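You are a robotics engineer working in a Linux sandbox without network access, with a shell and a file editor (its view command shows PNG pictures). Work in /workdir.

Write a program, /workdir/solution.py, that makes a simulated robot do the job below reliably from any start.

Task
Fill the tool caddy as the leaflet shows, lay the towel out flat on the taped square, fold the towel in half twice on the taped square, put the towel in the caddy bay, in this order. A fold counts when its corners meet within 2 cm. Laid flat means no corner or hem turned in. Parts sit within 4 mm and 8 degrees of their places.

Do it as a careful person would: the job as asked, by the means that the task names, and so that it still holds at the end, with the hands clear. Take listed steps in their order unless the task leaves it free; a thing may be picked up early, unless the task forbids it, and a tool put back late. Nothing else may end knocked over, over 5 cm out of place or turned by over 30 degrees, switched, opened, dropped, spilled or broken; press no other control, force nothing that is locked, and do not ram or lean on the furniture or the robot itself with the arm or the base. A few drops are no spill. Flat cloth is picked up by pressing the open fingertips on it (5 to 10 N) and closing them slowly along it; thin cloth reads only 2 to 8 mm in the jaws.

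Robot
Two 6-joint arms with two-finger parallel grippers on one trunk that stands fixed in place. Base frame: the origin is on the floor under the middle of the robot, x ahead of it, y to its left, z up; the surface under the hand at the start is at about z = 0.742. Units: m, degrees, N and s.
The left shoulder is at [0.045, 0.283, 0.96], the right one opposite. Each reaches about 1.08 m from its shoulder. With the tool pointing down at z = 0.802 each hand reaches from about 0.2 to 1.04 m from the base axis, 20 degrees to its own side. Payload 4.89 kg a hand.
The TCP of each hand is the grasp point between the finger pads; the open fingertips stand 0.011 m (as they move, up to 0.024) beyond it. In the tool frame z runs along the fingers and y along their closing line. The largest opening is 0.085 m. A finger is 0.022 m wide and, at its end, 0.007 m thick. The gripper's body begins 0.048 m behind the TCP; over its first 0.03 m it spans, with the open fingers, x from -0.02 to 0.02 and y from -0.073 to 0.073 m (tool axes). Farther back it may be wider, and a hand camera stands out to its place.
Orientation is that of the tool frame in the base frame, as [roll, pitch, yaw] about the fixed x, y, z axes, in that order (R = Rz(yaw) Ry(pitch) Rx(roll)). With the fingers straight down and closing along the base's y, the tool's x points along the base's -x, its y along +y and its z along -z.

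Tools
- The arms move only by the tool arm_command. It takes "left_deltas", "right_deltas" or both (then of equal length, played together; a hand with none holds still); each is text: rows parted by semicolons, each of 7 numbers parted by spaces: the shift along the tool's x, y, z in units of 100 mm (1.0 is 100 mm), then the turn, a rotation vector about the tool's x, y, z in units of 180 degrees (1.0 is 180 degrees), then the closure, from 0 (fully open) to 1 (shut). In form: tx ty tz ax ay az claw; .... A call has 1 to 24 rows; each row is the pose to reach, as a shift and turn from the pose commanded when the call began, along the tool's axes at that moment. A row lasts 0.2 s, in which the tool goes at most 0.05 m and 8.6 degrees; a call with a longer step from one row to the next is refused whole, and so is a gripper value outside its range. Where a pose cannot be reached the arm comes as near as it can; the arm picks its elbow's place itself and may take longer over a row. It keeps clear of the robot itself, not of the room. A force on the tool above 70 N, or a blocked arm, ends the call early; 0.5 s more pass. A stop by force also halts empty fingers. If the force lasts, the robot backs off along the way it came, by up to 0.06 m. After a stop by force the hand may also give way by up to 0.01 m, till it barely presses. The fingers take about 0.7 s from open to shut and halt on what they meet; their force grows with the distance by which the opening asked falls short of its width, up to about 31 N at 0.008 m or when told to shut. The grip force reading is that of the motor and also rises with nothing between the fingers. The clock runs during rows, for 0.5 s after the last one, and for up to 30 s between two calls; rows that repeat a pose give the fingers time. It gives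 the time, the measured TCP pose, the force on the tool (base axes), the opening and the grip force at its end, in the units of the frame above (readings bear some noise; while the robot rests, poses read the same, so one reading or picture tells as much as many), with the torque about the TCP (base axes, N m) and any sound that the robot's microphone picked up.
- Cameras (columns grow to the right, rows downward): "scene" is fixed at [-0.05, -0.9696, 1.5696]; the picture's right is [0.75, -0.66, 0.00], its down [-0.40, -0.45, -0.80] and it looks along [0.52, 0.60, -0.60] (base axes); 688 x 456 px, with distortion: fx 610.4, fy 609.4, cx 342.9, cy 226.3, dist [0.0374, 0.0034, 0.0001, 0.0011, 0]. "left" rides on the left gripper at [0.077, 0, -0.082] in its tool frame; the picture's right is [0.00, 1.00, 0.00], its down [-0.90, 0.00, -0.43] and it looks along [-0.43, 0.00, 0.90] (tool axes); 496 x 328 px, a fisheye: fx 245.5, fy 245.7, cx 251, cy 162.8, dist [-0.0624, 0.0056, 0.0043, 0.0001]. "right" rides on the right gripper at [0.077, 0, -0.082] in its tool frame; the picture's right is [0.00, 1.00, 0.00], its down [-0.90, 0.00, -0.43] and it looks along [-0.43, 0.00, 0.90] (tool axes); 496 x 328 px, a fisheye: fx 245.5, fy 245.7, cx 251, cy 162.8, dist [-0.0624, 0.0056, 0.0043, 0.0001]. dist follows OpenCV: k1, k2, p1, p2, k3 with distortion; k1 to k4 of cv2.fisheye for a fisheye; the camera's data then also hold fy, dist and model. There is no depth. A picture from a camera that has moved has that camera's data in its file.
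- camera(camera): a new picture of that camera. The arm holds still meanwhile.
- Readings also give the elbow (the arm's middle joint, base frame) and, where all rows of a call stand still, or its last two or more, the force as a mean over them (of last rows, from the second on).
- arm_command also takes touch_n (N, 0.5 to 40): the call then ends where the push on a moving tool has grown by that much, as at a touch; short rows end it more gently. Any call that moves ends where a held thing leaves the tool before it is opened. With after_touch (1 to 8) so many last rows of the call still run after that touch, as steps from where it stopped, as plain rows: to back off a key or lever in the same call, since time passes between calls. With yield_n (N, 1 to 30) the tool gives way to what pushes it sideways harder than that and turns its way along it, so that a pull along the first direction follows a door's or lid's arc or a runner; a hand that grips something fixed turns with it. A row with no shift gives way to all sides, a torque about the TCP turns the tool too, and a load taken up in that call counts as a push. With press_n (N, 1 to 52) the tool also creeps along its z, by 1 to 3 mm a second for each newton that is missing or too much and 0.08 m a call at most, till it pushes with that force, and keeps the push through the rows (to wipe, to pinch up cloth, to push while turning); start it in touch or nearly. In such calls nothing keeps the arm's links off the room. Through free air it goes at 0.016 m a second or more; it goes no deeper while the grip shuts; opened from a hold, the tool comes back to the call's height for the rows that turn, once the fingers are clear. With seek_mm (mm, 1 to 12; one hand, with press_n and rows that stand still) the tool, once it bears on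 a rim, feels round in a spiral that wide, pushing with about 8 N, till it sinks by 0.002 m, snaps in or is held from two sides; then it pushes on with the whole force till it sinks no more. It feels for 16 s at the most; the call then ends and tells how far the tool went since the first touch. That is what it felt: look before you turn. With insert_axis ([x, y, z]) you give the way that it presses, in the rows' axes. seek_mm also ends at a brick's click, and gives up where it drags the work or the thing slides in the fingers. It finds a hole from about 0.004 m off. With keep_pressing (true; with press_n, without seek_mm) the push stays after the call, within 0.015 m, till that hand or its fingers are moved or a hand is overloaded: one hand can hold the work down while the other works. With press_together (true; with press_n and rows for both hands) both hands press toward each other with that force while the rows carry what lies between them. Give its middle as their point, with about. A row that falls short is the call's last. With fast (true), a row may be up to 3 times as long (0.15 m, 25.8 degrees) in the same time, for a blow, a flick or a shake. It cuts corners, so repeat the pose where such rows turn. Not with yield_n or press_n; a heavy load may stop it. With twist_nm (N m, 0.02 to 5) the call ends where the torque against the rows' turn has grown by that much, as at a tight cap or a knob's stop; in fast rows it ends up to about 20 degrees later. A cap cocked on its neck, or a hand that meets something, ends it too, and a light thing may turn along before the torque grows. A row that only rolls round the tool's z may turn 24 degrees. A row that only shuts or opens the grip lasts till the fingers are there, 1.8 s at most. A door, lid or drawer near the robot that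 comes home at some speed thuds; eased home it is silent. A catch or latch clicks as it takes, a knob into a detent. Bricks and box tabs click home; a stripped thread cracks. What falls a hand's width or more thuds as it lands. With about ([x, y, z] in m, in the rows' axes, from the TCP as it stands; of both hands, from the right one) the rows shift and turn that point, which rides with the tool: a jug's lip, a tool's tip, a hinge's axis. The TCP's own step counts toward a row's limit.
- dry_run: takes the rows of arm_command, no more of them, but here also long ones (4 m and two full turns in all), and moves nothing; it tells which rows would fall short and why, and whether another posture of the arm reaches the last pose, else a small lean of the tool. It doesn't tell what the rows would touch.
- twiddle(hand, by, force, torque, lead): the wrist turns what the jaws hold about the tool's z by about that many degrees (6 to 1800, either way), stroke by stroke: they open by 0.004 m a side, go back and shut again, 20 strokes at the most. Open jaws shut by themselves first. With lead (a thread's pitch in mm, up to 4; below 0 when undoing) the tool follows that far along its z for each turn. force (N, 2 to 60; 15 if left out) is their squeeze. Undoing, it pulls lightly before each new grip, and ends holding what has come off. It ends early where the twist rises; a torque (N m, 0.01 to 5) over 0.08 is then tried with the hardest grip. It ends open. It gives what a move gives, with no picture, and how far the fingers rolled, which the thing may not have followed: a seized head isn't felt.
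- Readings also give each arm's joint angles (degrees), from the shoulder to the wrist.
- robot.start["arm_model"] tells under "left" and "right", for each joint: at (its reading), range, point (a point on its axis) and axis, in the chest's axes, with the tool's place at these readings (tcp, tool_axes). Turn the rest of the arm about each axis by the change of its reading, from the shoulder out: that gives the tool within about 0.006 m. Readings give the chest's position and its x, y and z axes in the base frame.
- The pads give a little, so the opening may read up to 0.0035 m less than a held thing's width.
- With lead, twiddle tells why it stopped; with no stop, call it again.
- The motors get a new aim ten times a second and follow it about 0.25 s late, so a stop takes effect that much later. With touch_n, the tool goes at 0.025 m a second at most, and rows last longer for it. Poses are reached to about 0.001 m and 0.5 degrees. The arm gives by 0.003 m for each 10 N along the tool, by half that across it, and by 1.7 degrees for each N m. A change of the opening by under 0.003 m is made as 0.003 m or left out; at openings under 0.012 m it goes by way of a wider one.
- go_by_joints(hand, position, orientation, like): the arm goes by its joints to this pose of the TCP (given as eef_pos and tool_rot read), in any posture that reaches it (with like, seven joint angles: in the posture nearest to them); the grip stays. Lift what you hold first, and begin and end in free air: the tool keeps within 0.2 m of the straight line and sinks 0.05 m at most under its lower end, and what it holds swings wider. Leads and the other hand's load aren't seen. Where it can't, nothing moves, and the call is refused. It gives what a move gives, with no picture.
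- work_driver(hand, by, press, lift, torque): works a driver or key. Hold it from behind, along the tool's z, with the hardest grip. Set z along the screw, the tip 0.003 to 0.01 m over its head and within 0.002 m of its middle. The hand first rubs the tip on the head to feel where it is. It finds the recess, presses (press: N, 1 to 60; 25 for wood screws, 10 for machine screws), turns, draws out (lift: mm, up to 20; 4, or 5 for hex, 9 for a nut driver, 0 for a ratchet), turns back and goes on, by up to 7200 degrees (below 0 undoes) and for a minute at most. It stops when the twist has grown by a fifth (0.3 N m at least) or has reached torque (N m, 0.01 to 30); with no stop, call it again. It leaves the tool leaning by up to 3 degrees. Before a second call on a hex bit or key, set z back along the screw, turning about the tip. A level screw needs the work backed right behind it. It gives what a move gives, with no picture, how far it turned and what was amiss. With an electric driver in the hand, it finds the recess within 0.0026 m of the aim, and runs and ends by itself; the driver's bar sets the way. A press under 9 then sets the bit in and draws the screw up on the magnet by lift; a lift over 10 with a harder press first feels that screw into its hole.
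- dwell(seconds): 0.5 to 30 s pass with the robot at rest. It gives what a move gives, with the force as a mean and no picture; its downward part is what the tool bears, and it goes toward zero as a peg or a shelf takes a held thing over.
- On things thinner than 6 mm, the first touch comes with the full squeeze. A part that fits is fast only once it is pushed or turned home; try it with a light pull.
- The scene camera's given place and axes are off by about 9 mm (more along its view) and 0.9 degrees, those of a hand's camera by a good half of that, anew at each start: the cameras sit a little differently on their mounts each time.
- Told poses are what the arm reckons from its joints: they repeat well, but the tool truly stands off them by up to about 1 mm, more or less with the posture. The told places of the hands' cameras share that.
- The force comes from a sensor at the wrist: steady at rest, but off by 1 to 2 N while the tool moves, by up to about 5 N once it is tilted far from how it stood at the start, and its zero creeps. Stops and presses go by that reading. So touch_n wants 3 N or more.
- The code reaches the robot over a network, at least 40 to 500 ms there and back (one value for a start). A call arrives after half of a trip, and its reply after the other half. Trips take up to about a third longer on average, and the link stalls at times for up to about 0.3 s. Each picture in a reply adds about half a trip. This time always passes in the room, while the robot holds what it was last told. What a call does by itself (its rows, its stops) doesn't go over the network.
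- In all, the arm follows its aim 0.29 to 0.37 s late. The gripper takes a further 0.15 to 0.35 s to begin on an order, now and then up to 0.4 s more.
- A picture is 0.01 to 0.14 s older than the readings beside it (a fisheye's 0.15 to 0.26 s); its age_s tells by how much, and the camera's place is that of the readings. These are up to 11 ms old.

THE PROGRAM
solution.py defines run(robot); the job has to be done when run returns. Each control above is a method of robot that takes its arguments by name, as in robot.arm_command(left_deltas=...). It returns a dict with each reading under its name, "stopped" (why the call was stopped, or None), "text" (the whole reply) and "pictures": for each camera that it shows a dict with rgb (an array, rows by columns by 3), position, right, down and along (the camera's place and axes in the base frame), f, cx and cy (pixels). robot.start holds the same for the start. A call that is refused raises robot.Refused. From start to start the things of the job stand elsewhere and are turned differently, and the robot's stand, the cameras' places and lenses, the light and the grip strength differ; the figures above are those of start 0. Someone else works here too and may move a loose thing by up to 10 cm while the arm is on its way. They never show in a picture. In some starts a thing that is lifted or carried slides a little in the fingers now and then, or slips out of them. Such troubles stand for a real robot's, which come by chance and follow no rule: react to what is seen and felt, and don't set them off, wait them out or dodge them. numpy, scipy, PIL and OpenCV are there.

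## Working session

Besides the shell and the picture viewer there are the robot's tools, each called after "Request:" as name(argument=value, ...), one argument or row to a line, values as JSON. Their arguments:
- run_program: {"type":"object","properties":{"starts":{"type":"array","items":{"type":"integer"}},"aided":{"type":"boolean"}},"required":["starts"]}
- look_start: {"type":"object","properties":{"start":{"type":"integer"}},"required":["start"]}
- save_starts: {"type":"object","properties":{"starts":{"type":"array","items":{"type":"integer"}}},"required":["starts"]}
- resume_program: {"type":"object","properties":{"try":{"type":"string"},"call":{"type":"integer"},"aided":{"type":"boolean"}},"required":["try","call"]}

Start 0 reads:
clock: 0.0
left_eef_pos: [0.5603, 0.2304, 0.984]
left_tool_rot: [180.0, 0.0, -179.9]
left_ft_force: [0.0, 0.0, 0.0]
left_torque: [0.0, 0.0, 0.0]
left_finger_gap: 0.0853
left_grasp_force: 0.0
left_joint angles: [6.2, 7.8, 0.0, 105.5, 113.3, 90.0, 6.3]
left_elbow: [0.117, 0.4069, 1.381]
right_eef_pos: [0.6999, -0.3874, 1.0018]
right_tool_rot: [180.0, 0.0, 180.0]
right_ft_force: [0.0, 0.0, 0.0]
right_torque: [0.0, 0.0, 0.0]
right_finger_gap: 0.0853
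right_grasp_force: 0.0
right_joint angles: [-9.2, 20.9, 0.0, 85.9, 106.7, 90.0, -9.2]
right_elbow: [0.2111, -0.4371, 1.3571]
chest position: [-0.0001, 0.0001, 0.9599]
chest axes: [[1.0, 0.0, 0.0], [0.0, 1.0, 0.0], [0.0, 0.0, 1.0]]
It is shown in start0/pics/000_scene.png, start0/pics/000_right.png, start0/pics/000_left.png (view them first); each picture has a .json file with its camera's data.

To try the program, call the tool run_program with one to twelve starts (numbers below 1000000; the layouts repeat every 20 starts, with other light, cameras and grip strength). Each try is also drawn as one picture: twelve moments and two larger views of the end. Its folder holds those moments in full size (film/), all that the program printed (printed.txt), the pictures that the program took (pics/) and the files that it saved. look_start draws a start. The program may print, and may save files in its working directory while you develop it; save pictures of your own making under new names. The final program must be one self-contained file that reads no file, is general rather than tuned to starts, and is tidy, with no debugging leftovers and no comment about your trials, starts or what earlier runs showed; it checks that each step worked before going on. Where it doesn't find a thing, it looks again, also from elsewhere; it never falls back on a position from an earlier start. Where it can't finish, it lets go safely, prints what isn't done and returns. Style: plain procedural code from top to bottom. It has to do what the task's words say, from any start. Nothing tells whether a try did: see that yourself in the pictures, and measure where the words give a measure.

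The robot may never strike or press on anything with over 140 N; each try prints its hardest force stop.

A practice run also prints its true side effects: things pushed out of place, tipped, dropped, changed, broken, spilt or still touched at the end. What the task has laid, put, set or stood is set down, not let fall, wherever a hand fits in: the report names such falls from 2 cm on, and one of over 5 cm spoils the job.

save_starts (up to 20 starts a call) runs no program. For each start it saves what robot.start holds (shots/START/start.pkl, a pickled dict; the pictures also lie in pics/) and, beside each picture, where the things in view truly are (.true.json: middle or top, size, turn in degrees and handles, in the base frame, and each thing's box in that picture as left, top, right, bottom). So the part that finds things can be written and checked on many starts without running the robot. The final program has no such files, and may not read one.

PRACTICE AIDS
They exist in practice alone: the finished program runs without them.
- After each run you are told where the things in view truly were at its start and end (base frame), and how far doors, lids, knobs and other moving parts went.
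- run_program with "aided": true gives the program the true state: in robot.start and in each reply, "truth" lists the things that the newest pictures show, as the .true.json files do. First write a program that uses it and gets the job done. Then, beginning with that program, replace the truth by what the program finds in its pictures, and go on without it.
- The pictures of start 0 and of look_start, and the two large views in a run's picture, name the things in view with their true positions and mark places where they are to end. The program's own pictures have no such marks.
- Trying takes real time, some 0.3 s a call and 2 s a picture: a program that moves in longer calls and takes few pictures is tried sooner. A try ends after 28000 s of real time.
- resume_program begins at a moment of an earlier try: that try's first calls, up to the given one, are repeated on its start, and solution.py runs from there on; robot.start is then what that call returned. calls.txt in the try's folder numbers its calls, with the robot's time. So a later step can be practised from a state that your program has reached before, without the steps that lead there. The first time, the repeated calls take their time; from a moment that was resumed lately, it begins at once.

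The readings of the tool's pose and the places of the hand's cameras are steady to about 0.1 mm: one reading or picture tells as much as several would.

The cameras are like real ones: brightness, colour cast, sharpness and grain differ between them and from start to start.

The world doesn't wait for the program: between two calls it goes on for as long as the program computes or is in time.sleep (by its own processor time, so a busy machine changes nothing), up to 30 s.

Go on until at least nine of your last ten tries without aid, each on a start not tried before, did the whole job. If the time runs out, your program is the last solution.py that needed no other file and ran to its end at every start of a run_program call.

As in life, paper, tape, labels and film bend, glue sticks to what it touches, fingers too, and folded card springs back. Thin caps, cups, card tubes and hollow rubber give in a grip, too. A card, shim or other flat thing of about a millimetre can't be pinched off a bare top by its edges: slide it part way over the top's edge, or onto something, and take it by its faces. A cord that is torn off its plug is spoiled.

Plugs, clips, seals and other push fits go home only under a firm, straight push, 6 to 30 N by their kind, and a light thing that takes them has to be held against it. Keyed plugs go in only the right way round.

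```bash
cd /workdir; ls -laR . | head -50; cat start0/pics/*.json; nproc; free -g; python3 -c "import cv2, scipy, numpy; print(cv2.__version__, scipy.__version__, numpy.__version__)"; pip list 2>/dev/null
```

```text
.:
total 16
drwxr-xr-x  4 agent agent 4096 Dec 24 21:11 .
drwxr-xr-x 22 root  root  4096 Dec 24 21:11 ..
drwxr-xr-x  2 agent agent 4096 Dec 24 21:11 pics
drwxr-xr-x  3 agent agent 4096 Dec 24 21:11 start0

./pics:
total 8
drwxr-xr-x 2 agent agent 4096 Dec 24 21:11 .
drwxr-xr-x 4 agent agent 4096 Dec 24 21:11 ..

./start0:
total 12
drwxr-xr-x 3 agent agent 4096 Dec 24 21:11 .
drwxr-xr-x 4 agent agent 4096 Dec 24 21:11 ..
drwxr-xr-x 2 agent agent 4096 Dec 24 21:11 pics

./start0/pics:
total 1032
drwxr-xr-x 2 agent agent   4096 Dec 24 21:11 .
drwxr-xr-x 3 agent agent   4096 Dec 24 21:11 ..
-rw-r--r-- 1 agent agent    272 Jan  1  1970 000_left.json
-rw-r--r-- 1 agent agent 258989 Jan  1  1970 000_left.png
-rw-r--r-- 1 agent agent    274 Jan  1  1970 000_right.json
-rw-r--r-- 1 agent agent 268187 Jan  1  1970 000_right.png
-rw-r--r-- 1 agent agent    274 Jan  1  1970 000_scene.json
-rw-r--r-- 1 agent agent 503312 Jan  1  1970 000_scene.png
{"position": [0.4827, 0.2304, 1.0651], "right": [-0.0016, 1.0, -0.0006], "down": [0.9026, 0.0017, 0.4306], "along": [0.4306, 0.0002, -0.9026], "f": 245.5, "cx": 251.0, "cy": 162.8, "fy": 245.7, "dist": [-0.0624, 0.0056, 0.0043, 0.0001], "model": "fisheye", "age_s": 0.247}{"position": [0.6234, -0.3869, 1.0836], "right": [-0.0005, 1.0, -0.0005], "down": [0.9029, 0.0007, 0.4299], "along": [0.4299, -0.0002, -0.9029], "f": 245.5, "cx": 251.0, "cy": 162.8, "fy": 245.7, "dist": [-0.0624, 0.0056, 0.0043, 0.0001], "model": "fisheye", "age_s": 0.212}{"position": [-0.05, -0.9696, 1.5696], "right": [0.754, -0.6569, 0.0], "down": [-0.3951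, -0.4535, -0.7989], "along": [0.5248, 0.6023, -0.6015], "f": 610.4, "cx": 342.9, "cy": 226.3, "fy": 609.4, "dist": [0.0374, 0.0034, 0.0001, 0.0011, 0], "model": "radial", "age_s": 0.037}2
               total        used        free      shared  buff/cache   available
Mem:               3           0           3           0           0           3
Swap:              0           0           0
4.12.0 1.16.1 2.3.5
```

View /workdir/start0/pics/000_scene.png

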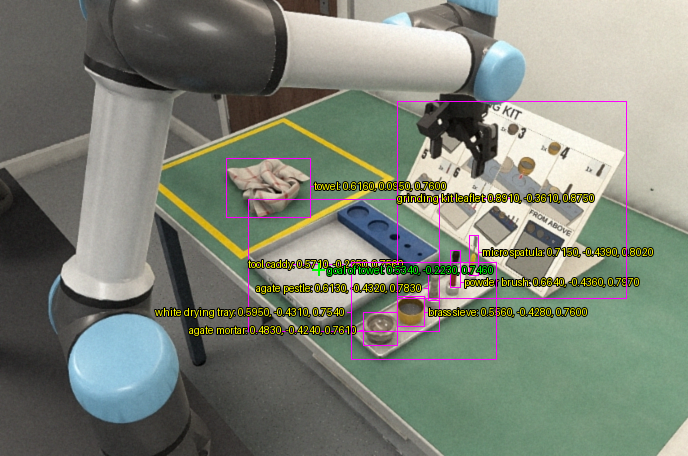

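View /workdir/start0/pics/000_right.png

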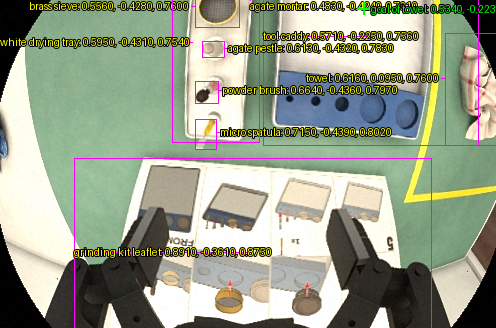

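View /workdir/start0/pics/000_left.png

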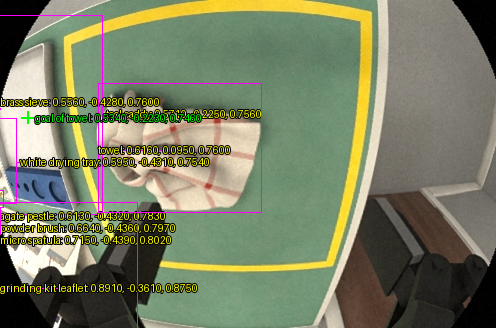

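Request:
save_starts(
  starts=[0,1,2,3,4,5,6,7,8,9,10,11,12,13,14,15,16,17,18,19],
)

```text
shots/0: start.pkl, pics/000_scene.true.json, pics/000_right.true.json, pics/000_left.true.json
shots/1: start.pkl, pics/000_scene.true.json, pics/000_right.true.json, pics/000_left.true.json
shots/2: start.pkl, pics/000_scene.true.json, pics/000_right.true.json, pics/000_left.true.json
shots/3: start.pkl, pics/000_scene.true.json, pics/000_right.true.json, pics/000_left.true.json
shots/4: start.pkl, pics/000_scene.true.json, pics/000_right.true.json, pics/000_left.true.json
shots/5: start.pkl, pics/000_scene.true.json, pics/000_right.true.json, pics/000_left.true.json
shots/6: start.pkl, pics/000_scene.true.json, pics/000_right.true.json, pics/000_left.true.json
shots/7: start.pkl, pics/000_scene.true.json, pics/000_right.true.json, pics/000_left.true.json
shots/8: start.pkl, pics/000_scene.true.json, pics/000_right.true.json, pics/000_left.true.json
shots/9: start.pkl, pics/000_scene.true.json, pics/000_right.true.json, pics/000_left.true.json
shots/10: start.pkl, pics/000_scene.true.json, pics/000_right.true.json, pics/000_left.true.json
shots/11: start.pkl, pics/000_scene.true.json, pics/000_right.true.json, pics/000_left.true.json
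shots/12: start.pkl, pics/000_scene.true.json, pics/000_right.true.json, pics/000_left.true.json
shots/13: start.pkl, pics/000_scene.true.json, pics/000_right.true.json, pics/000_left.true.json
shots/14: start.pkl, pics/000_scene.true.json, pics/000_right.true.json, pics/000_left.true.json
shots/15: start.pkl, pics/000_scene.true.json, pics/000_right.true.json, pics/000_left.true.json
shots/16: start.pkl, pics/000_scene.true.json, pics/000_right.true.json, pics/000_left.true.json
shots/17: start.pkl, pics/000_scene.true.json, pics/000_right.true.json, pics/000_left.true.json
shots/18: start.pkl, pics/000_scene.true.json, pics/000_right.true.json, pics/000_left.true.json
shots/19: start.pkl, pics/000_scene.true.json, pics/000_right.true.json, pics/000_left.true.json
```

```bash
cd /workdir; ls -R shots/0; cat shots/0/pics/000_scene.true.json; echo; python3 -c "
import pickle
s=pickle.load(open('shots/0/start.pkl','rb'))
for k,v in s.items():
    if k=='pictures':
        for c,p in v.items(): print(c,{a:(b if a!='rgb' else b.shape) for a,b in p.items()})
    else: print(k,v)
"
```

```text
shots/0:
pics
start.pkl

shots/0/pics:
000_left.json
000_left.png
000_left.true.json
000_right.json
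000_right.png
000_right.true.json
000_scene.json
000_scene.png
000_scene.true.json
{"time_s": 0.0, "things": [{"name": "tool caddy", "centre": [0.571, -0.225, 0.756], "size": [0.25, 0.31, 0.028], "yaw": -93.0, "tilt": 0, "foot_top_z": [0.742, 0.77], "box": [248, 199, 439, 331]}, {"name": "agate mortar", "centre": [0.483, -0.424, 0.761], "size": [0.058, 0.058, 0.03], "yaw": -94.0, "tilt": 0, "foot_top_z": [0.746, 0.776], "box": [363, 312, 397, 345]}, {"name": "brass sieve", "centre": [0.556, -0.428, 0.76], "size": [0.05, 0.05, 0.028], "yaw": -94.0, "tilt": 0, "foot_top_z": [0.746, 0.774], "box": [397, 296, 424, 326]}, {"name": "agate pestle", "centre": [0.613, -0.432, 0.783], "size": [0.02, 0.02, 0.074], "yaw": -94.0, "tilt": 0, "foot_top_z": [0.746, 0.82], "box": [428, 272, 439, 300]}, {"name": "powder brush", "centre": [0.664, -0.436, 0.797], "size": [0.014, 0.013, 0.102], "yaw": -94.0, "tilt": 0, "foot_top_z": [0.746, 0.848], "box": [450, 250, 460, 287]}, {"name": "micro spatula", "centre": [0.715, -0.439, 0.802], "size": [0.008, 0.008, 0.112], "yaw": -94.0, "tilt": 0, "foot_top_z": [0.746, 0.858], "box": [469, 235, 478, 275]}, {"name": "towel", "centre": [0.616, 0.095, 0.76], "corners": [[0.533, 0.027, 0.745], [0.658, 0.031, 0.769], [0.713, 0.188, 0.752], [0.584, 0.236, 0.755]], "top_z": 0.792, "own_corners": [[0.59, 0.02, 0.743], [0.549, 0.111, 0.743], [0.603, 0.226, 0.743], [0.725, 0.074, 0.743]], "lies_open": 0.3, "box": [226, 158, 310, 217]}, {"name": "taped square", "top": [0.65, 0.16, 0.742], "size": [0.458, 0.458], "yaw": -90.0}, {"name": "caddy bay", "top": [0.534, -0.223, 0.746], "size": [0.242, 0.228], "yaw": -93.0}, {"name": "grinding kit leaflet", "centre": [0.891, -0.361, 0.875], "size": [0.42, 0.193, 0.265], "yaw": -95.0, "tilt": 0, "foot_top_z": [0.742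, 1.007], "box": [397, 101, 626, 298]}, {"name": "white drying tray", "centre": [0.595, -0.431, 0.754], "size": [0.085, 0.3, 0.024], "yaw": -94.0, "tilt": 0, "foot_top_z": [0.742, 0.766], "box": [351, 262, 496, 359]}]}
stopped None
text clock: 0.0
left_eef_pos: [0.5603, 0.2304, 0.984]
left_tool_rot: [180.0, 0.0, -179.9]
left_ft_force: [0.0, 0.0, 0.0]
left_torque: [0.0, 0.0, 0.0]
left_finger_gap: 0.0853
left_grasp_force: 0.0
left_joint angles: [6.2, 7.8, 0.0, 105.5, 113.3, 90.0, 6.3]
left_elbow: [0.117, 0.4069, 1.381]
right_eef_pos: [0.6999, -0.3874, 1.0018]
right_tool_rot: [180.0, 0.0, 180.0]
right_ft_force: [0.0, 0.0, 0.0]
right_torque: [0.0, 0.0, 0.0]
right_finger_gap: 0.0853
right_grasp_force: 0.0
right_joint angles: [-9.2, 20.9, 0.0, 85.9, 106.7, 90.0, -9.2]
right_elbow: [0.2111, -0.4371, 1.3571]
chest position: [-0.0001, 0.0001, 0.9599]
chest axes: [[1.0, 0.0, 0.0], [0.0, 1.0, 0.0], [0.0, 0.0, 1.0]]
clock 0.0
left_eef_pos [0.5603, 0.2304, 0.984]
left_tool_rot [180.0, 0.0, -179.9]
left_ft_force [0.0, 0.0, 0.0]
left_torque [0.0, 0.0, 0.0]
left_finger_gap 0.0853
left_grasp_force 0.0
left_joint angles [6.2, 7.8, 0.0, 105.5, 113.3, 90.0, 6.3]
left_elbow [0.117, 0.4069, 1.381]
right_eef_pos [0.6999, -0.3874, 1.0018]
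right_tool_rot [180.0, 0.0, 180.0]
right_ft_force [0.0, 0.0, 0.0]
right_torque [0.0, 0.0, 0.0]
right_finger_gap 0.0853
right_grasp_force 0.0
right_joint angles [-9.2, 20.9, 0.0, 85.9, 106.7, 90.0, -9.2]
right_elbow [0.2111, -0.4371, 1.3571]
chest position [-0.0001, 0.0001, 0.9599]
chest axes [[1.0, 0.0, 0.0], [0.0, 1.0, 0.0], [0.0, 0.0, 1.0]]
scene {'position': array([-0.05  , -0.9696,  1.5696]), 'right': array([ 0.754 , -0.6569,  0.    ]), 'down': array([-0.3951, -0.4535, -0.7989]), 'along': array([ 0.5248,  0.6023, -0.6015]), 'f': 610.4, 'cx': 342.9, 'cy': 226.3, 'fy': 609.4, 'dist': array([0.0374, 0.0034, 0.0001, 0.0011, 0.    ]), 'model': 'radial', 'age_s': 0.037, 'rgb': (456, 688, 3)}
right {'position': array([ 0.6234, -0.3869,  1.0836]), 'right': array([-5.e-04,  1.e+00, -5.e-04]), 'down': array([9.029e-01, 7.000e-04, 4.299e-01]), 'along': array([ 4.299e-01, -2.000e-04, -9.029e-01]), 'f': 245.5, 'cx': 251.0, 'cy': 162.8, 'fy': 245.7, 'dist': array([-0.0624,  0.0056,  0.0043,  0.0001]), 'model': 'fisheye', 'age_s': 0.212, 'rgb': (328, 496, 3)}
left {'position': array([0.4827, 0.2304, 1.0651]), 'right': array([-1.6e-03,  1.0e+00, -6.0e-04]), 'down': array([0.9026, 0.0017, 0.4306]), 'along': array([ 4.306e-01,  2.000e-04, -9.026e-01]), 'f': 245.5, 'cx': 251.0, 'cy': 162.8, 'fy': 245.7, 'dist': array([-0.0624,  0.0056,  0.0043,  0.0001]), 'model': 'fisheye', 'age_s': 0.247, 'rgb': (328, 496, 3)}
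arm_model {'left': {'at': [6.23, 7.83, 0.0, 105.49, 113.32, 90.0, 6.28], 'range': [[-170.0, 170.0], [-95.0, 112.0], [0.0, 0.0], [2.0, 164.0], [-66.0, 273.0], [-170.0, 170.0], [-175.0, 175.0]], 'point': [[0.06, 0.42, 0.0], [0.045, 0.2828, 0.0], [0.045, 0.2828, 0.0], [0.1168, 0.4068, 0.421], [0.4747, 0.3677, 0.2658], [0.4609, 0.2414, 0.2658], [0.5603, 0.2306, 0.1658]], 'axis': [[0.0, 0.0, -1.0], [0.1085, 0.9941, 0.0], [0.0, 0.0, 0.0], [0.1085, 0.9941, 0.0], [-0.1085, -0.9941, 0.0], [0.9941, -0.1085, -0.0002], [0.0002, -0.0001, 1.0]], 'slides': [False, False, False, False, False, False, False], 'tcp': [0.5603, 0.2306, 0.0238], 'tool_axes': [[-1.0, -0.0009, 0.0002], [-0.0009, 1.0, 0.0001], [-0.0002, 0.0001, -1.0]]}, 'right': {'at': [-9.15, 20.88, 0.0, 85.89, 106.72, 89.99, -9.15], 'range': [[-170.0, 170.0], [-95.0, 112.0], [0.0, 0.0], [2.0, 164.0], [-66.0, 273.0], [-170.0, 170.0], [-175.0, 175.0]], 'point': [[0.06, -0.42, 0.0], [0.082, -0.2838, 0.0], [0.082, -0.2838, 0.0], [0.2106, -0.4372, 0.3971], [0.5812, -0.4969, 0.284], [0.6014, -0.3715, 0.284], [0.7001, -0.3874, 0.184]], 'axis': [[0.0, 0.0, 1.0], [0.159, 0.9873, 0.0], [0.0, 0.0, 0.0], [0.159, 0.9873, 0.0], [-0.159, -0.9873, 0.0], [-0.9873, 0.159, 0.0008], [-0.0007, 0.0003, -1.0]], 'slides': [False, False, False, False, False, False, False], 'tcp': [0.7, -0.3873, 0.0419], 'tool_axes': [[-1.0, 0.0, 0.0007], [0.0, 1.0, 0.0003], [-0.0007, 0.0003, -1.0]]}}
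```

```bash
cd /workdir; mkdir -p v; python3 -c "
import pickle, cv2, numpy as np
for c in ['scene','left','right']:
  ims=[]
  for i in range(20):
    s=pickle.load(open(f'shots/{i}/start.pkl','rb'))
    im=s['pictures'][c]['rgb'][:,:,::-1].copy()
    im=cv2.resize(im,(688,456)) if c=='scene' else cv2.resize(im,(496,328))
    cv2.putText(im,str(i),(5,25),0,1,(0,0,255),2)
    ims.append(im)
  if c=='scene':
    for k in range(0,20,6):
        sub=ims[k:k+6]
        while len(sub)<6: sub.append(np.zeros_like(ims[0]))
        cv2.imwrite(f'v/{c}_{k}.jpg',np.vstack([np.hstack(sub[0:3]),np.hstack(sub[3:6])]))
  else:
    cv2.imwrite(f'v/{c}.jpg',np.vstack([np.hstack(ims[k:k+4]) for k in range(0,20,4)]))
"
```

```text
(no output)
```

View /workdir/v/scene_0.jpg

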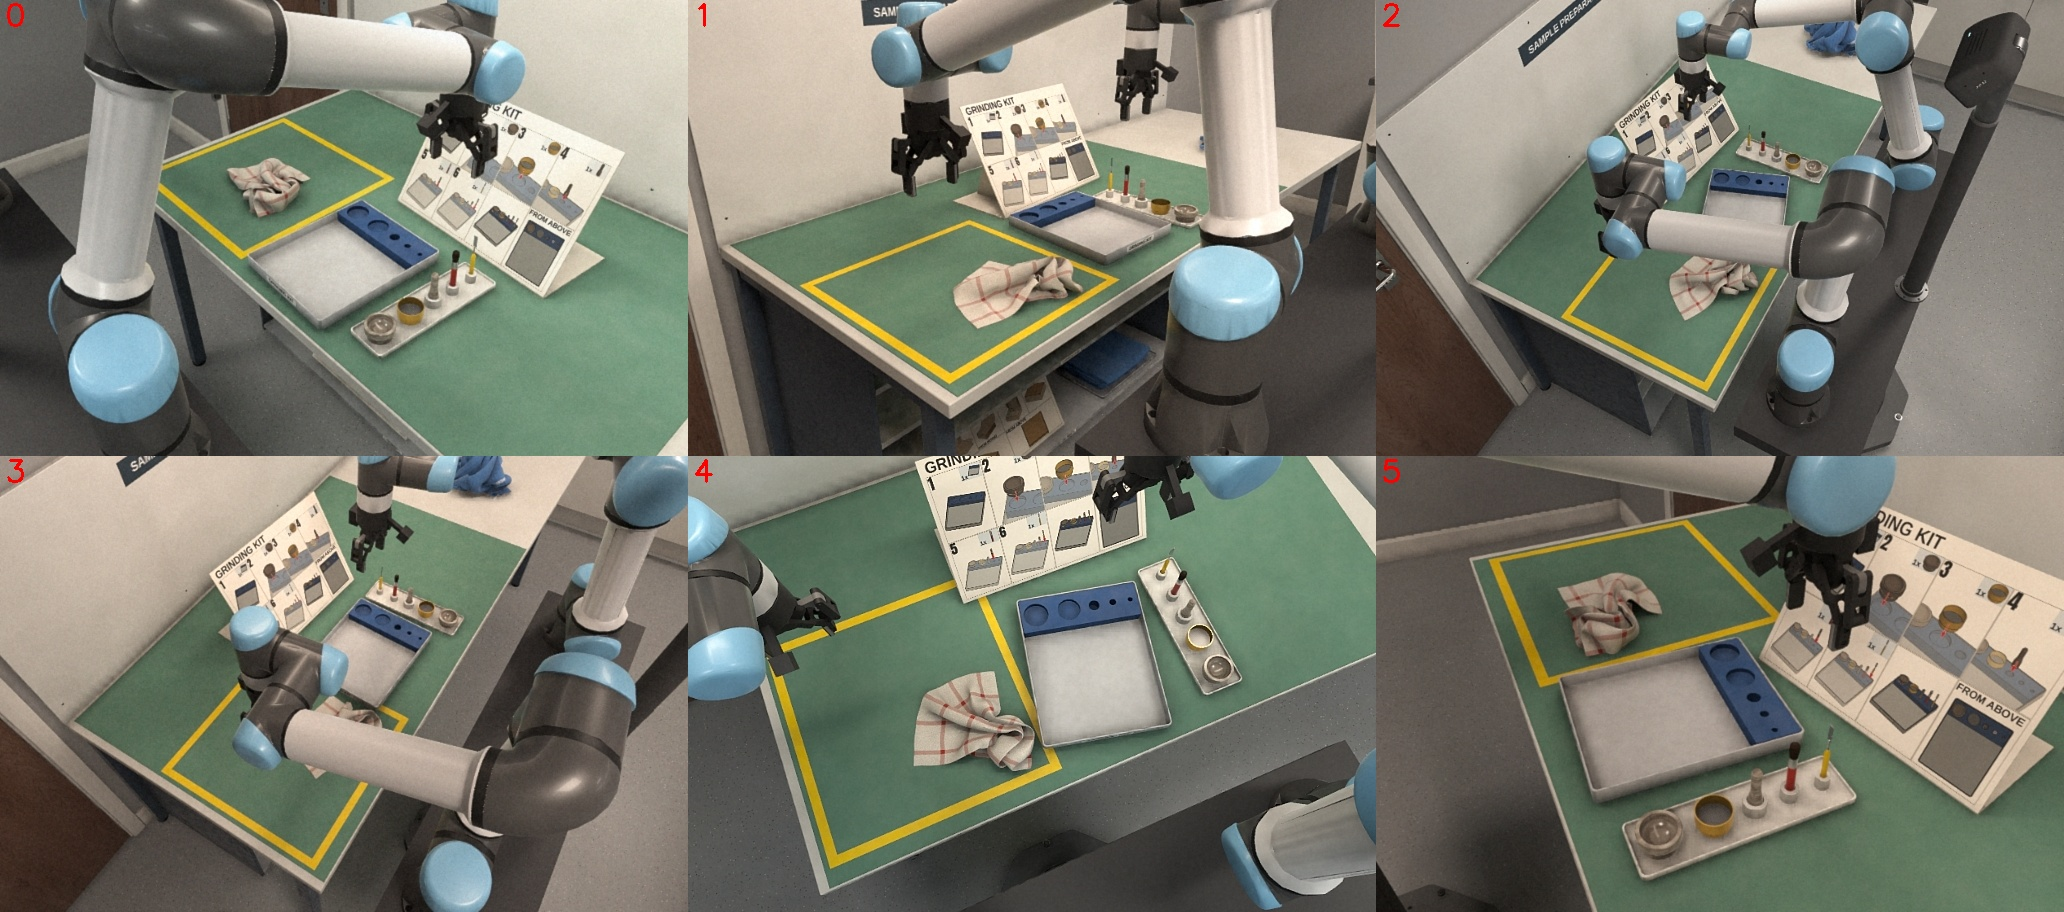

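View /workdir/v/scene_6.jpg

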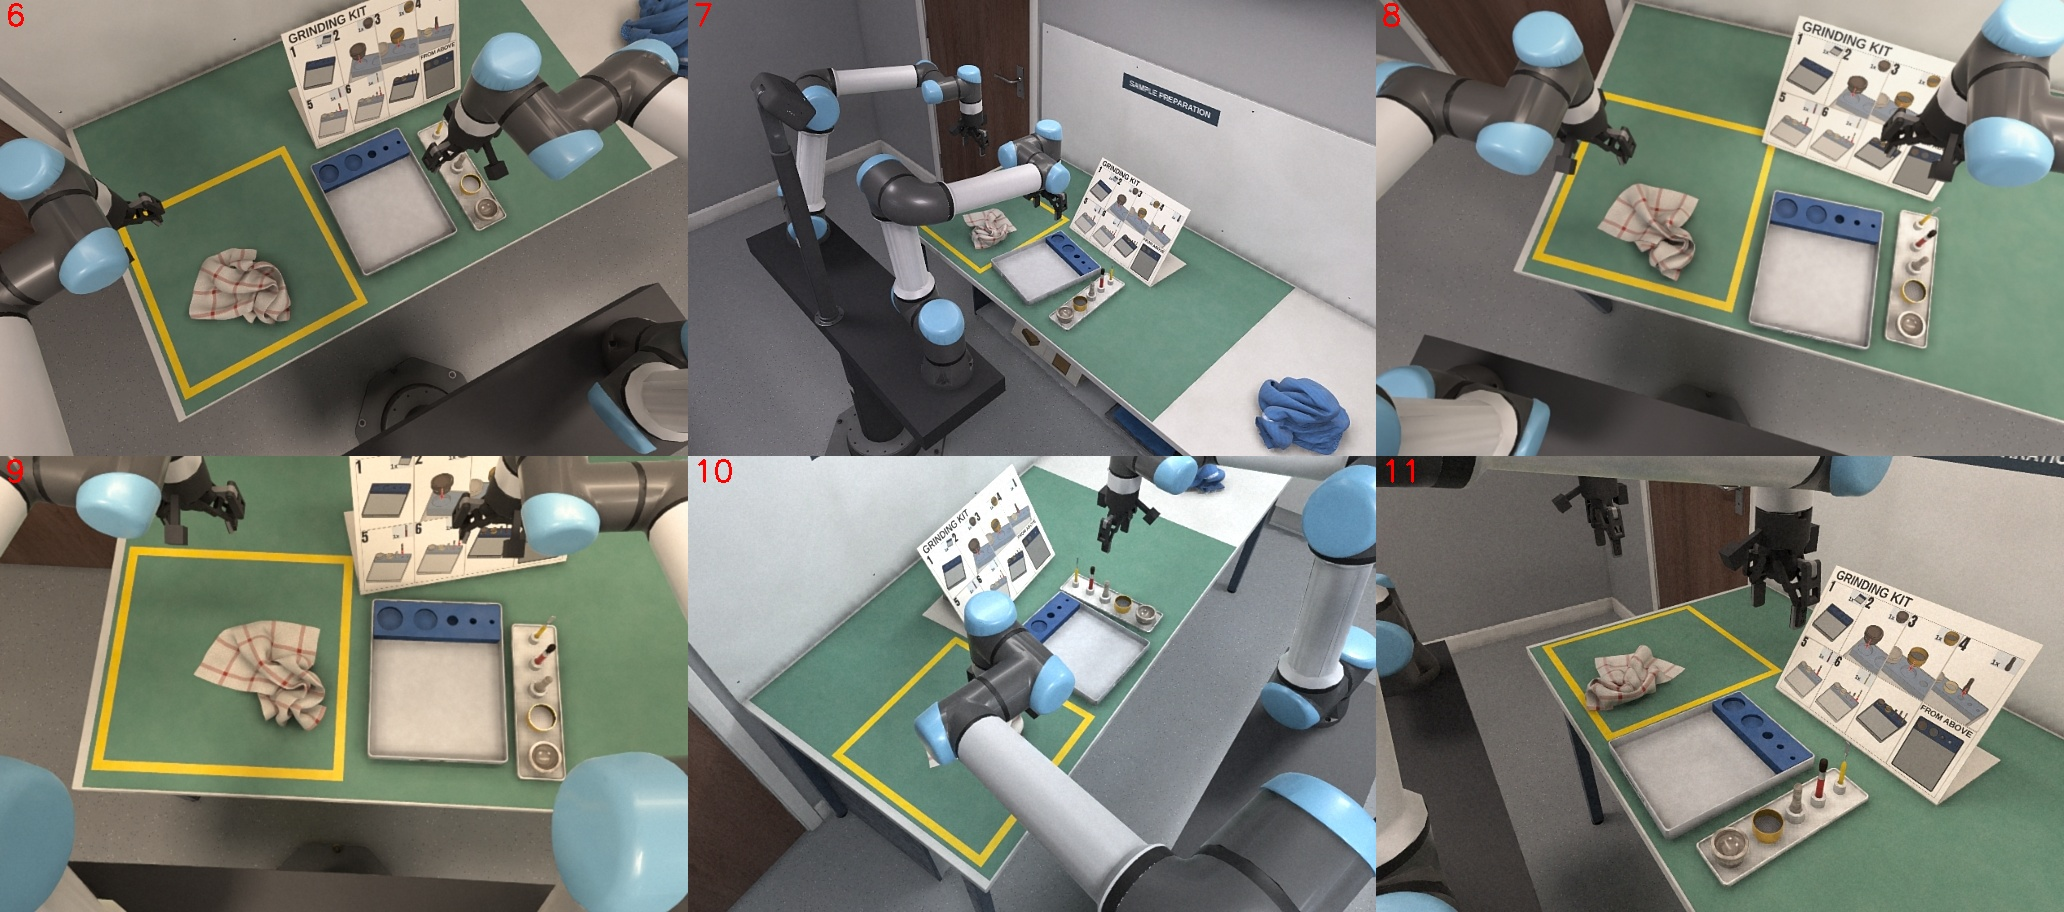

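```bash
cd /workdir; python3 -c "
import json,pickle
for i in range(20):
    t=json.load(open(f'shots/{i}/pics/000_scene.true.json'))['things']
    s=pickle.load(open(f'shots/{i}/start.pkl','rb'))
    print(i, s['left_eef_pos'], s['right_eef_pos'], s['scene']['position'])
    for x in t:
        if x['name']=='towel': print('    towel',x['centre'],x['top_z'],x['lies_open'])
        else: print('   ',x['name'],x.get('centre',x.get('top')),x['size'],x['yaw'])
" | head -120
```

```text
Traceback (most recent call last):
  File "<string>", line 6, in <module>
    print(i, s['left_eef_pos'], s['right_eef_pos'], s['scene']['position'])
                                                    ~^^^^^^^^^
KeyError: 'scene'
```

```bash
cd /workdir; python3 -c "
import json,pickle
for i in range(20):
    T={}
    for c in ['scene','left','right']:
        for x in json.load(open(f'shots/{i}/pics/000_{c}.true.json'))['things']: T[x['name']]=x
    s=pickle.load(open(f'shots/{i}/start.pkl','rb'))
    print(i, s['left_eef_pos'],s['left_tool_rot'], s['right_eef_pos'], s['right_tool_rot'],'cam',s['pictures']['scene']['position'],s['pictures']['scene']['rgb'].shape,s['pictures']['scene']['f'],s['pictures']['left']['rgb'].shape,s['pictures']['left']['f'],s['pictures']['left']['model'],s['pictures']['right']['f'])
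    o=''
    for n in ['tool caddy','white drying tray','taped square','grinding kit leaflet','towel']:
        x=T.get(n)
        if x is None: o+=' NONE '; continue
        if x['name']=='towel': o+=f\" towel {x['centre']} {x['top_z']} {x['lies_open']}\"
        else: o+=f\" {n[:5]} {x.get('centre',x.get('top'))} {x['yaw']}\"
    print('   ',o)
    if i<3 or True: print('     ',[(n[-5:],T[n]['size']) for n in T if 'size' in T[n]]) if i in (0,7,13) else None
"
```

```text
0 [0.5603, 0.2304, 0.984] [180.0, 0.0, -179.9] [0.6999, -0.3874, 1.0018] [180.0, 0.0, 180.0] cam [-0.05   -0.9696  1.5696] (456, 688, 3) 610.4 (328, 496, 3) 245.5 fisheye 245.5
     tool  [0.571, -0.225, 0.756] -93.0 white [0.595, -0.431, 0.754] -94.0 taped [0.65, 0.16, 0.742] -90.0 grind [0.891, -0.361, 0.875] -95.0 towel [0.616, 0.095, 0.76] 0.792 0.3
      [('caddy', [0.25, 0.31, 0.028]), ('ortar', [0.058, 0.058, 0.03]), ('sieve', [0.05, 0.05, 0.028]), ('estle', [0.02, 0.02, 0.074]), ('brush', [0.014, 0.013, 0.102]), ('atula', [0.008, 0.008, 0.112]), ('quare', [0.458, 0.458]), ('y bay', [0.242, 0.228]), ('aflet', [0.42, 0.193, 0.265]), (' tray', [0.085, 0.3, 0.024])]
1 [0.6234, 0.3905, 0.9844] [-180.0, 0.1, 180.0] [0.5999, -0.2137, 1.0104] [-179.9, 0.0, -179.9] cam [-0.1895  1.0216  1.3454] (456, 688, 3) 610.4 (328, 496, 3) 245.5 fisheye 245.5
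     tool  [0.624, -0.077, 0.756] -93.0 white [0.591, -0.286, 0.754] -90.0 taped [0.65, 0.31, 0.742] -90.0 grind [0.919, -0.189, 0.875] -88.0 towel [0.535, 0.241, 0.759] 0.799 0.36
2 [0.5373, 0.3741, 1.0795] [180.0, -0.1, -179.9] [0.6593, -0.1619, 1.0134] [-180.0, 0.0, -179.9] cam [-0.0746  1.0074  2.2057] (456, 688, 3) 610.4 (328, 496, 3) 245.5 fisheye 245.5
     tool  [0.447, -0.068, 0.756] -161.0 white [0.44, -0.325, 0.754] -90.0 taped [0.5, 0.26, 0.742] -90.0 grind [0.755, -0.2, 0.875] -98.0 towel [0.399, 0.183, 0.759] 0.794 0.33
3 [0.5099, 0.3341, 1.0286] [-180.0, 0.0, -179.9] [0.546, -0.1239, 1.084] [179.9, 0.0, -179.9] cam [0.1085 0.7214 1.9462] (456, 688, 3) 514.8 (328, 496, 3) 245.5 fisheye 245.5
     tool  [0.522, -0.098, 0.756] 178.0 white [0.49, -0.325, 0.754] -90.0 taped [0.55, 0.26, 0.742] -90.0 grind [0.825, -0.132, 0.875] -96.0 towel [0.438, 0.155, 0.758] 0.791 0.32
4 [0.6132, 0.2411, 1.038] [-179.9, 0.0, -180.0] [0.5985, -0.2987, 1.0838] [-180.0, 0.0, -180.0] cam [0.1941 0.0345 1.7903] (456, 688, 3) 549.9 (328, 496, 3) 245.5 fisheye 245.5
     tool  [0.491, -0.206, 0.756] -103.0 white [0.49, -0.425, 0.754] -90.0 taped [0.55, 0.16, 0.742] -90.0 grind [0.807, -0.232, 0.875] -91.0 towel [0.442, 0.036, 0.759] 0.794 0.32
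5 [0.5747, 0.1815, 1.0502] [-180.0, 0.0, 180.0] [0.7103, -0.3368, 0.9887] [180.0, 0.0, -180.0] cam [ 0.353  -0.809   1.3867] (456, 688, 3) 610.4 (328, 496, 3) 245.5 fisheye 245.5
     tool  [0.594, -0.176, 0.756] -94.0 white [0.598, -0.385, 0.754] -92.0 taped [0.65, 0.21, 0.742] -90.0 grind [0.918, -0.289, 0.875] -76.0 towel [0.582, 0.112, 0.759] 0.797 0.33
6 [0.7086, 0.3751, 1.0226] [180.0, 0.0, -180.0] [0.5618, -0.2149, 1.0325] [180.0, 0.0, -180.0] cam [0.3363 0.1466 1.8215] (456, 688, 3) 452.2 (328, 496, 3) 245.5 fisheye 245.5
     tool  [0.627, -0.119, 0.756] -92.0 white [0.598, -0.329, 0.754] -91.0 taped [0.65, 0.26, 0.742] -90.0 grind [0.914, -0.254, 0.875] -93.0 towel [0.572, 0.261, 0.759] 0.791 0.32
7 [0.6024, 0.1095, 1.0858] [-180.0, 0.0, 180.0] [0.5326, -0.3372, 1.0876] [180.0, 0.0, -179.9] cam [-0.5293 -1.4152  2.2201] (456, 688, 3) 610.4 (328, 496, 3) 245.5 fisheye 245.5
     tool  [0.609, -0.26, 0.756] -100.0 white [0.599, -0.474, 0.754] -88.0 taped [0.65, 0.11, 0.742] -90.0 NONE  towel [0.59, 0.035, 0.759] 0.794 0.32
      [('caddy', [0.25, 0.31, 0.028]), ('ortar', [0.058, 0.058, 0.03]), ('sieve', [0.05, 0.05, 0.028]), ('estle', [0.02, 0.02, 0.074]), ('brush', [0.014, 0.013, 0.102]), ('atula', [0.008, 0.008, 0.112]), ('quare', [0.458, 0.458]), ('y bay', [0.242, 0.228]), (' tray', [0.085, 0.3, 0.024])]
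8 [0.5354, 0.2798, 1.0158] [180.0, 0.1, -180.0] [0.6276, -0.2508, 1.0925] [180.0, -0.1, 179.9] cam [ 0.1866 -0.0342  1.7727] (456, 688, 3) 486.0 (328, 496, 3) 245.5 fisheye 245.5
     tool  [0.516, -0.174, 0.756] -87.0 white [0.551, -0.379, 0.754] -89.0 taped [0.6, 0.21, 0.742] -90.0 grind [0.862, -0.204, 0.875] -97.0 towel [0.495, 0.176, 0.76] 0.793 0.31
9 [0.669, 0.2156, 1.0179] [180.0, 0.0, -180.0] [0.6877, -0.2421, 0.9857] [180.0, 0.0, 180.0] cam [ 0.1855 -0.0216  1.8018] (456, 688, 3) 579.7 (328, 496, 3) 245.5 fisheye 245.5
     tool  [0.519, -0.186, 0.756] -90.0 white [0.49, -0.375, 0.754] -90.0 taped [0.55, 0.21, 0.742] -90.0 grind [0.831, -0.22, 0.875] -77.0 towel [0.508, 0.109, 0.759] 0.797 0.35
10 [0.5383, 0.1559, 1.0428] [180.0, 0.0, -180.0] [0.6361, -0.4379, 1.0103] [-179.9, 0.0, -180.0] cam [0.1695 0.5524 1.916 ] (456, 688, 3) 544.5 (328, 496, 3) 245.5 fisheye 245.5
     tool  [0.629, -0.278, 0.756] -94.0 white [0.64, -0.475, 0.754] -90.0 taped [0.7, 0.11, 0.742] -90.0 grind [0.972, -0.339, 0.875] -87.0 towel [0.677, 0.07, 0.758] 0.791 0.36
11 [0.5247, 0.2868, 1.042] [180.0, -0.1, 180.0] [0.6003, -0.1979, 1.0617] [180.0, 0.0, 180.0] cam [ 0.1779 -0.6812  1.3737] (456, 688, 3) 462.8 (328, 496, 3) 245.5 fisheye 245.5
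     tool  [0.515, -0.129, 0.756] -91.0 white [0.54, -0.325, 0.754] -90.0 taped [0.6, 0.26, 0.742] -90.0 grind [0.865, -0.227, 0.875] -89.0 towel [0.481, 0.194, 0.756] 0.792 0.37
12 [0.4981, 0.2568, 1.0498] [-180.0, 0.0, 180.0] [0.5458, -0.1283, 1.0142] [180.0, 0.0, -180.0] cam [-0.0479 -0.7394  1.7851] (456, 688, 3) 598.5 (328, 496, 3) 245.5 fisheye 245.5
     tool  [0.461, -0.128, 0.756] -94.0 white [0.451, -0.325, 0.754] -89.0 taped [0.5, 0.26, 0.742] -90.0 grind [0.765, -0.224, 0.875] -93.0 towel [0.404, 0.161, 0.759] 0.794 0.33
13 [0.5437, 0.1367, 1.0435] [-179.9, 0.0, 180.0] [0.5463, -0.4065, 1.0274] [-180.0, 0.0, -180.0] cam [0.2387 0.0782 1.7921] (456, 688, 3) 370.6 (328, 496, 3) 245.5 fisheye 245.5
     tool  [0.474, -0.273, 0.756] -83.0 white [0.49, -0.475, 0.754] -90.0 taped [0.55, 0.11, 0.742] -90.0 grind [0.802, -0.349, 0.875] -94.0 towel [0.453, 0.022, 0.758] 0.791 0.34
      [('caddy', [0.25, 0.31, 0.028]), ('ortar', [0.058, 0.058, 0.03]), ('sieve', [0.05, 0.05, 0.028]), ('estle', [0.02, 0.02, 0.074]), ('brush', [0.014, 0.013, 0.102]), ('atula', [0.008, 0.008, 0.112]), ('quare', [0.458, 0.458]), ('y bay', [0.242, 0.228]), (' tray', [0.085, 0.3, 0.024]), ('aflet', [0.42, 0.193, 0.265])]
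14 [0.6442, 0.218, 1.0824] [180.0, 0.0, 180.0] [0.5744, -0.1768, 1.0517] [-180.0, 0.0, 180.0] cam [ 0.4122 -0.7674  1.4298] (456, 688, 3) 573.6 (328, 496, 3) 245.5 fisheye 245.5
     tool  [0.587, -0.17, 0.756] -87.0 white [0.588, -0.372, 0.754] -86.0 taped [0.65, 0.21, 0.742] -90.0 grind [0.915, -0.261, 0.875] -79.0 towel [0.594, 0.152, 0.758] 0.792 0.32
15 [0.6047, 0.362, 1.0875] [180.0, 0.0, 180.0] [0.5568, -0.0647, 1.042] [180.0, 0.0, -180.0] cam [-0.1093 -0.9095  2.1025] (456, 688, 3) 610.4 (328, 496, 3) 245.5 fisheye 245.5
     tool  [0.485, -0.073, 0.756] -90.0 white [0.492, -0.269, 0.754] -85.0 taped [0.55, 0.31, 0.742] -90.0 grind [0.797, -0.072, 0.875] -83.0 towel [0.524, 0.289, 0.759] 0.795 0.3
16 [0.5234, 0.2013, 1.0851] [-180.0, 0.0, 180.0] [0.6233, -0.3273, 1.0549] [179.9, -0.1, -179.8] cam [-0.1691 -1.6068  2.2842] (456, 688, 3) 610.4 (328, 496, 3) 245.5 fisheye 245.5
     tool  [0.556, -0.236, 0.756] -92.0 white [0.54, -0.425, 0.754] -90.0 taped [0.6, 0.16, 0.742] -90.0 grind [0.88, -0.246, 0.875] -75.0 towel [0.538, 0.106, 0.761] 0.795 0.31
17 [0.5183, 0.2881, 1.0443] [-180.0, 0.0, 180.0] [0.6351, -0.1678, 1.0573] [180.0, 0.0, -180.0] cam [0.3681 0.2399 1.785 ] (456, 688, 3) 599.5 (328, 496, 3) 245.5 fisheye 245.5
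     tool  [0.656, -0.13, 0.756] -86.0 white [0.64, -0.325, 0.754] -90.0 taped [0.7, 0.26, 0.742] -90.0 grind [0.998, -0.183, 0.875] -104.0 towel [0.584, 0.196, 0.758] 0.794 0.32
18 [0.6097, 0.3617, 0.9853] [180.0, -0.1, 180.0] [0.5484, -0.1146, 1.0717] [180.0, 0.0, 180.0] cam [ 0.1498 -0.5524  1.3783] (456, 688, 3) 560.9 (328, 496, 3) 245.5 fisheye 245.5
     tool  [0.602, -0.076, 0.756] -89.0 white [0.593, -0.281, 0.754] -91.0 taped [0.65, 0.31, 0.742] -90.0 grind [0.928, -0.083, 0.875] -99.0 towel [0.532, 0.275, 0.758] 0.789 0.33
19 [0.6569, 0.3104, 1.0304] [180.0, 0.0, 180.0] [0.544, -0.1356, 1.0823] [180.0, 0.0, 180.0] cam [ 0.485  -0.709   1.4961] (456, 688, 3) 442.1 (328, 496, 3) 245.5 fisheye 245.5
     tool  [0.563, -0.135, 0.756] -90.0 white [0.59, -0.325, 0.754] -90.0 taped [0.65, 0.26, 0.742] -90.0 NONE  towel [0.624, 0.205, 0.759] 0.795 0.35
```

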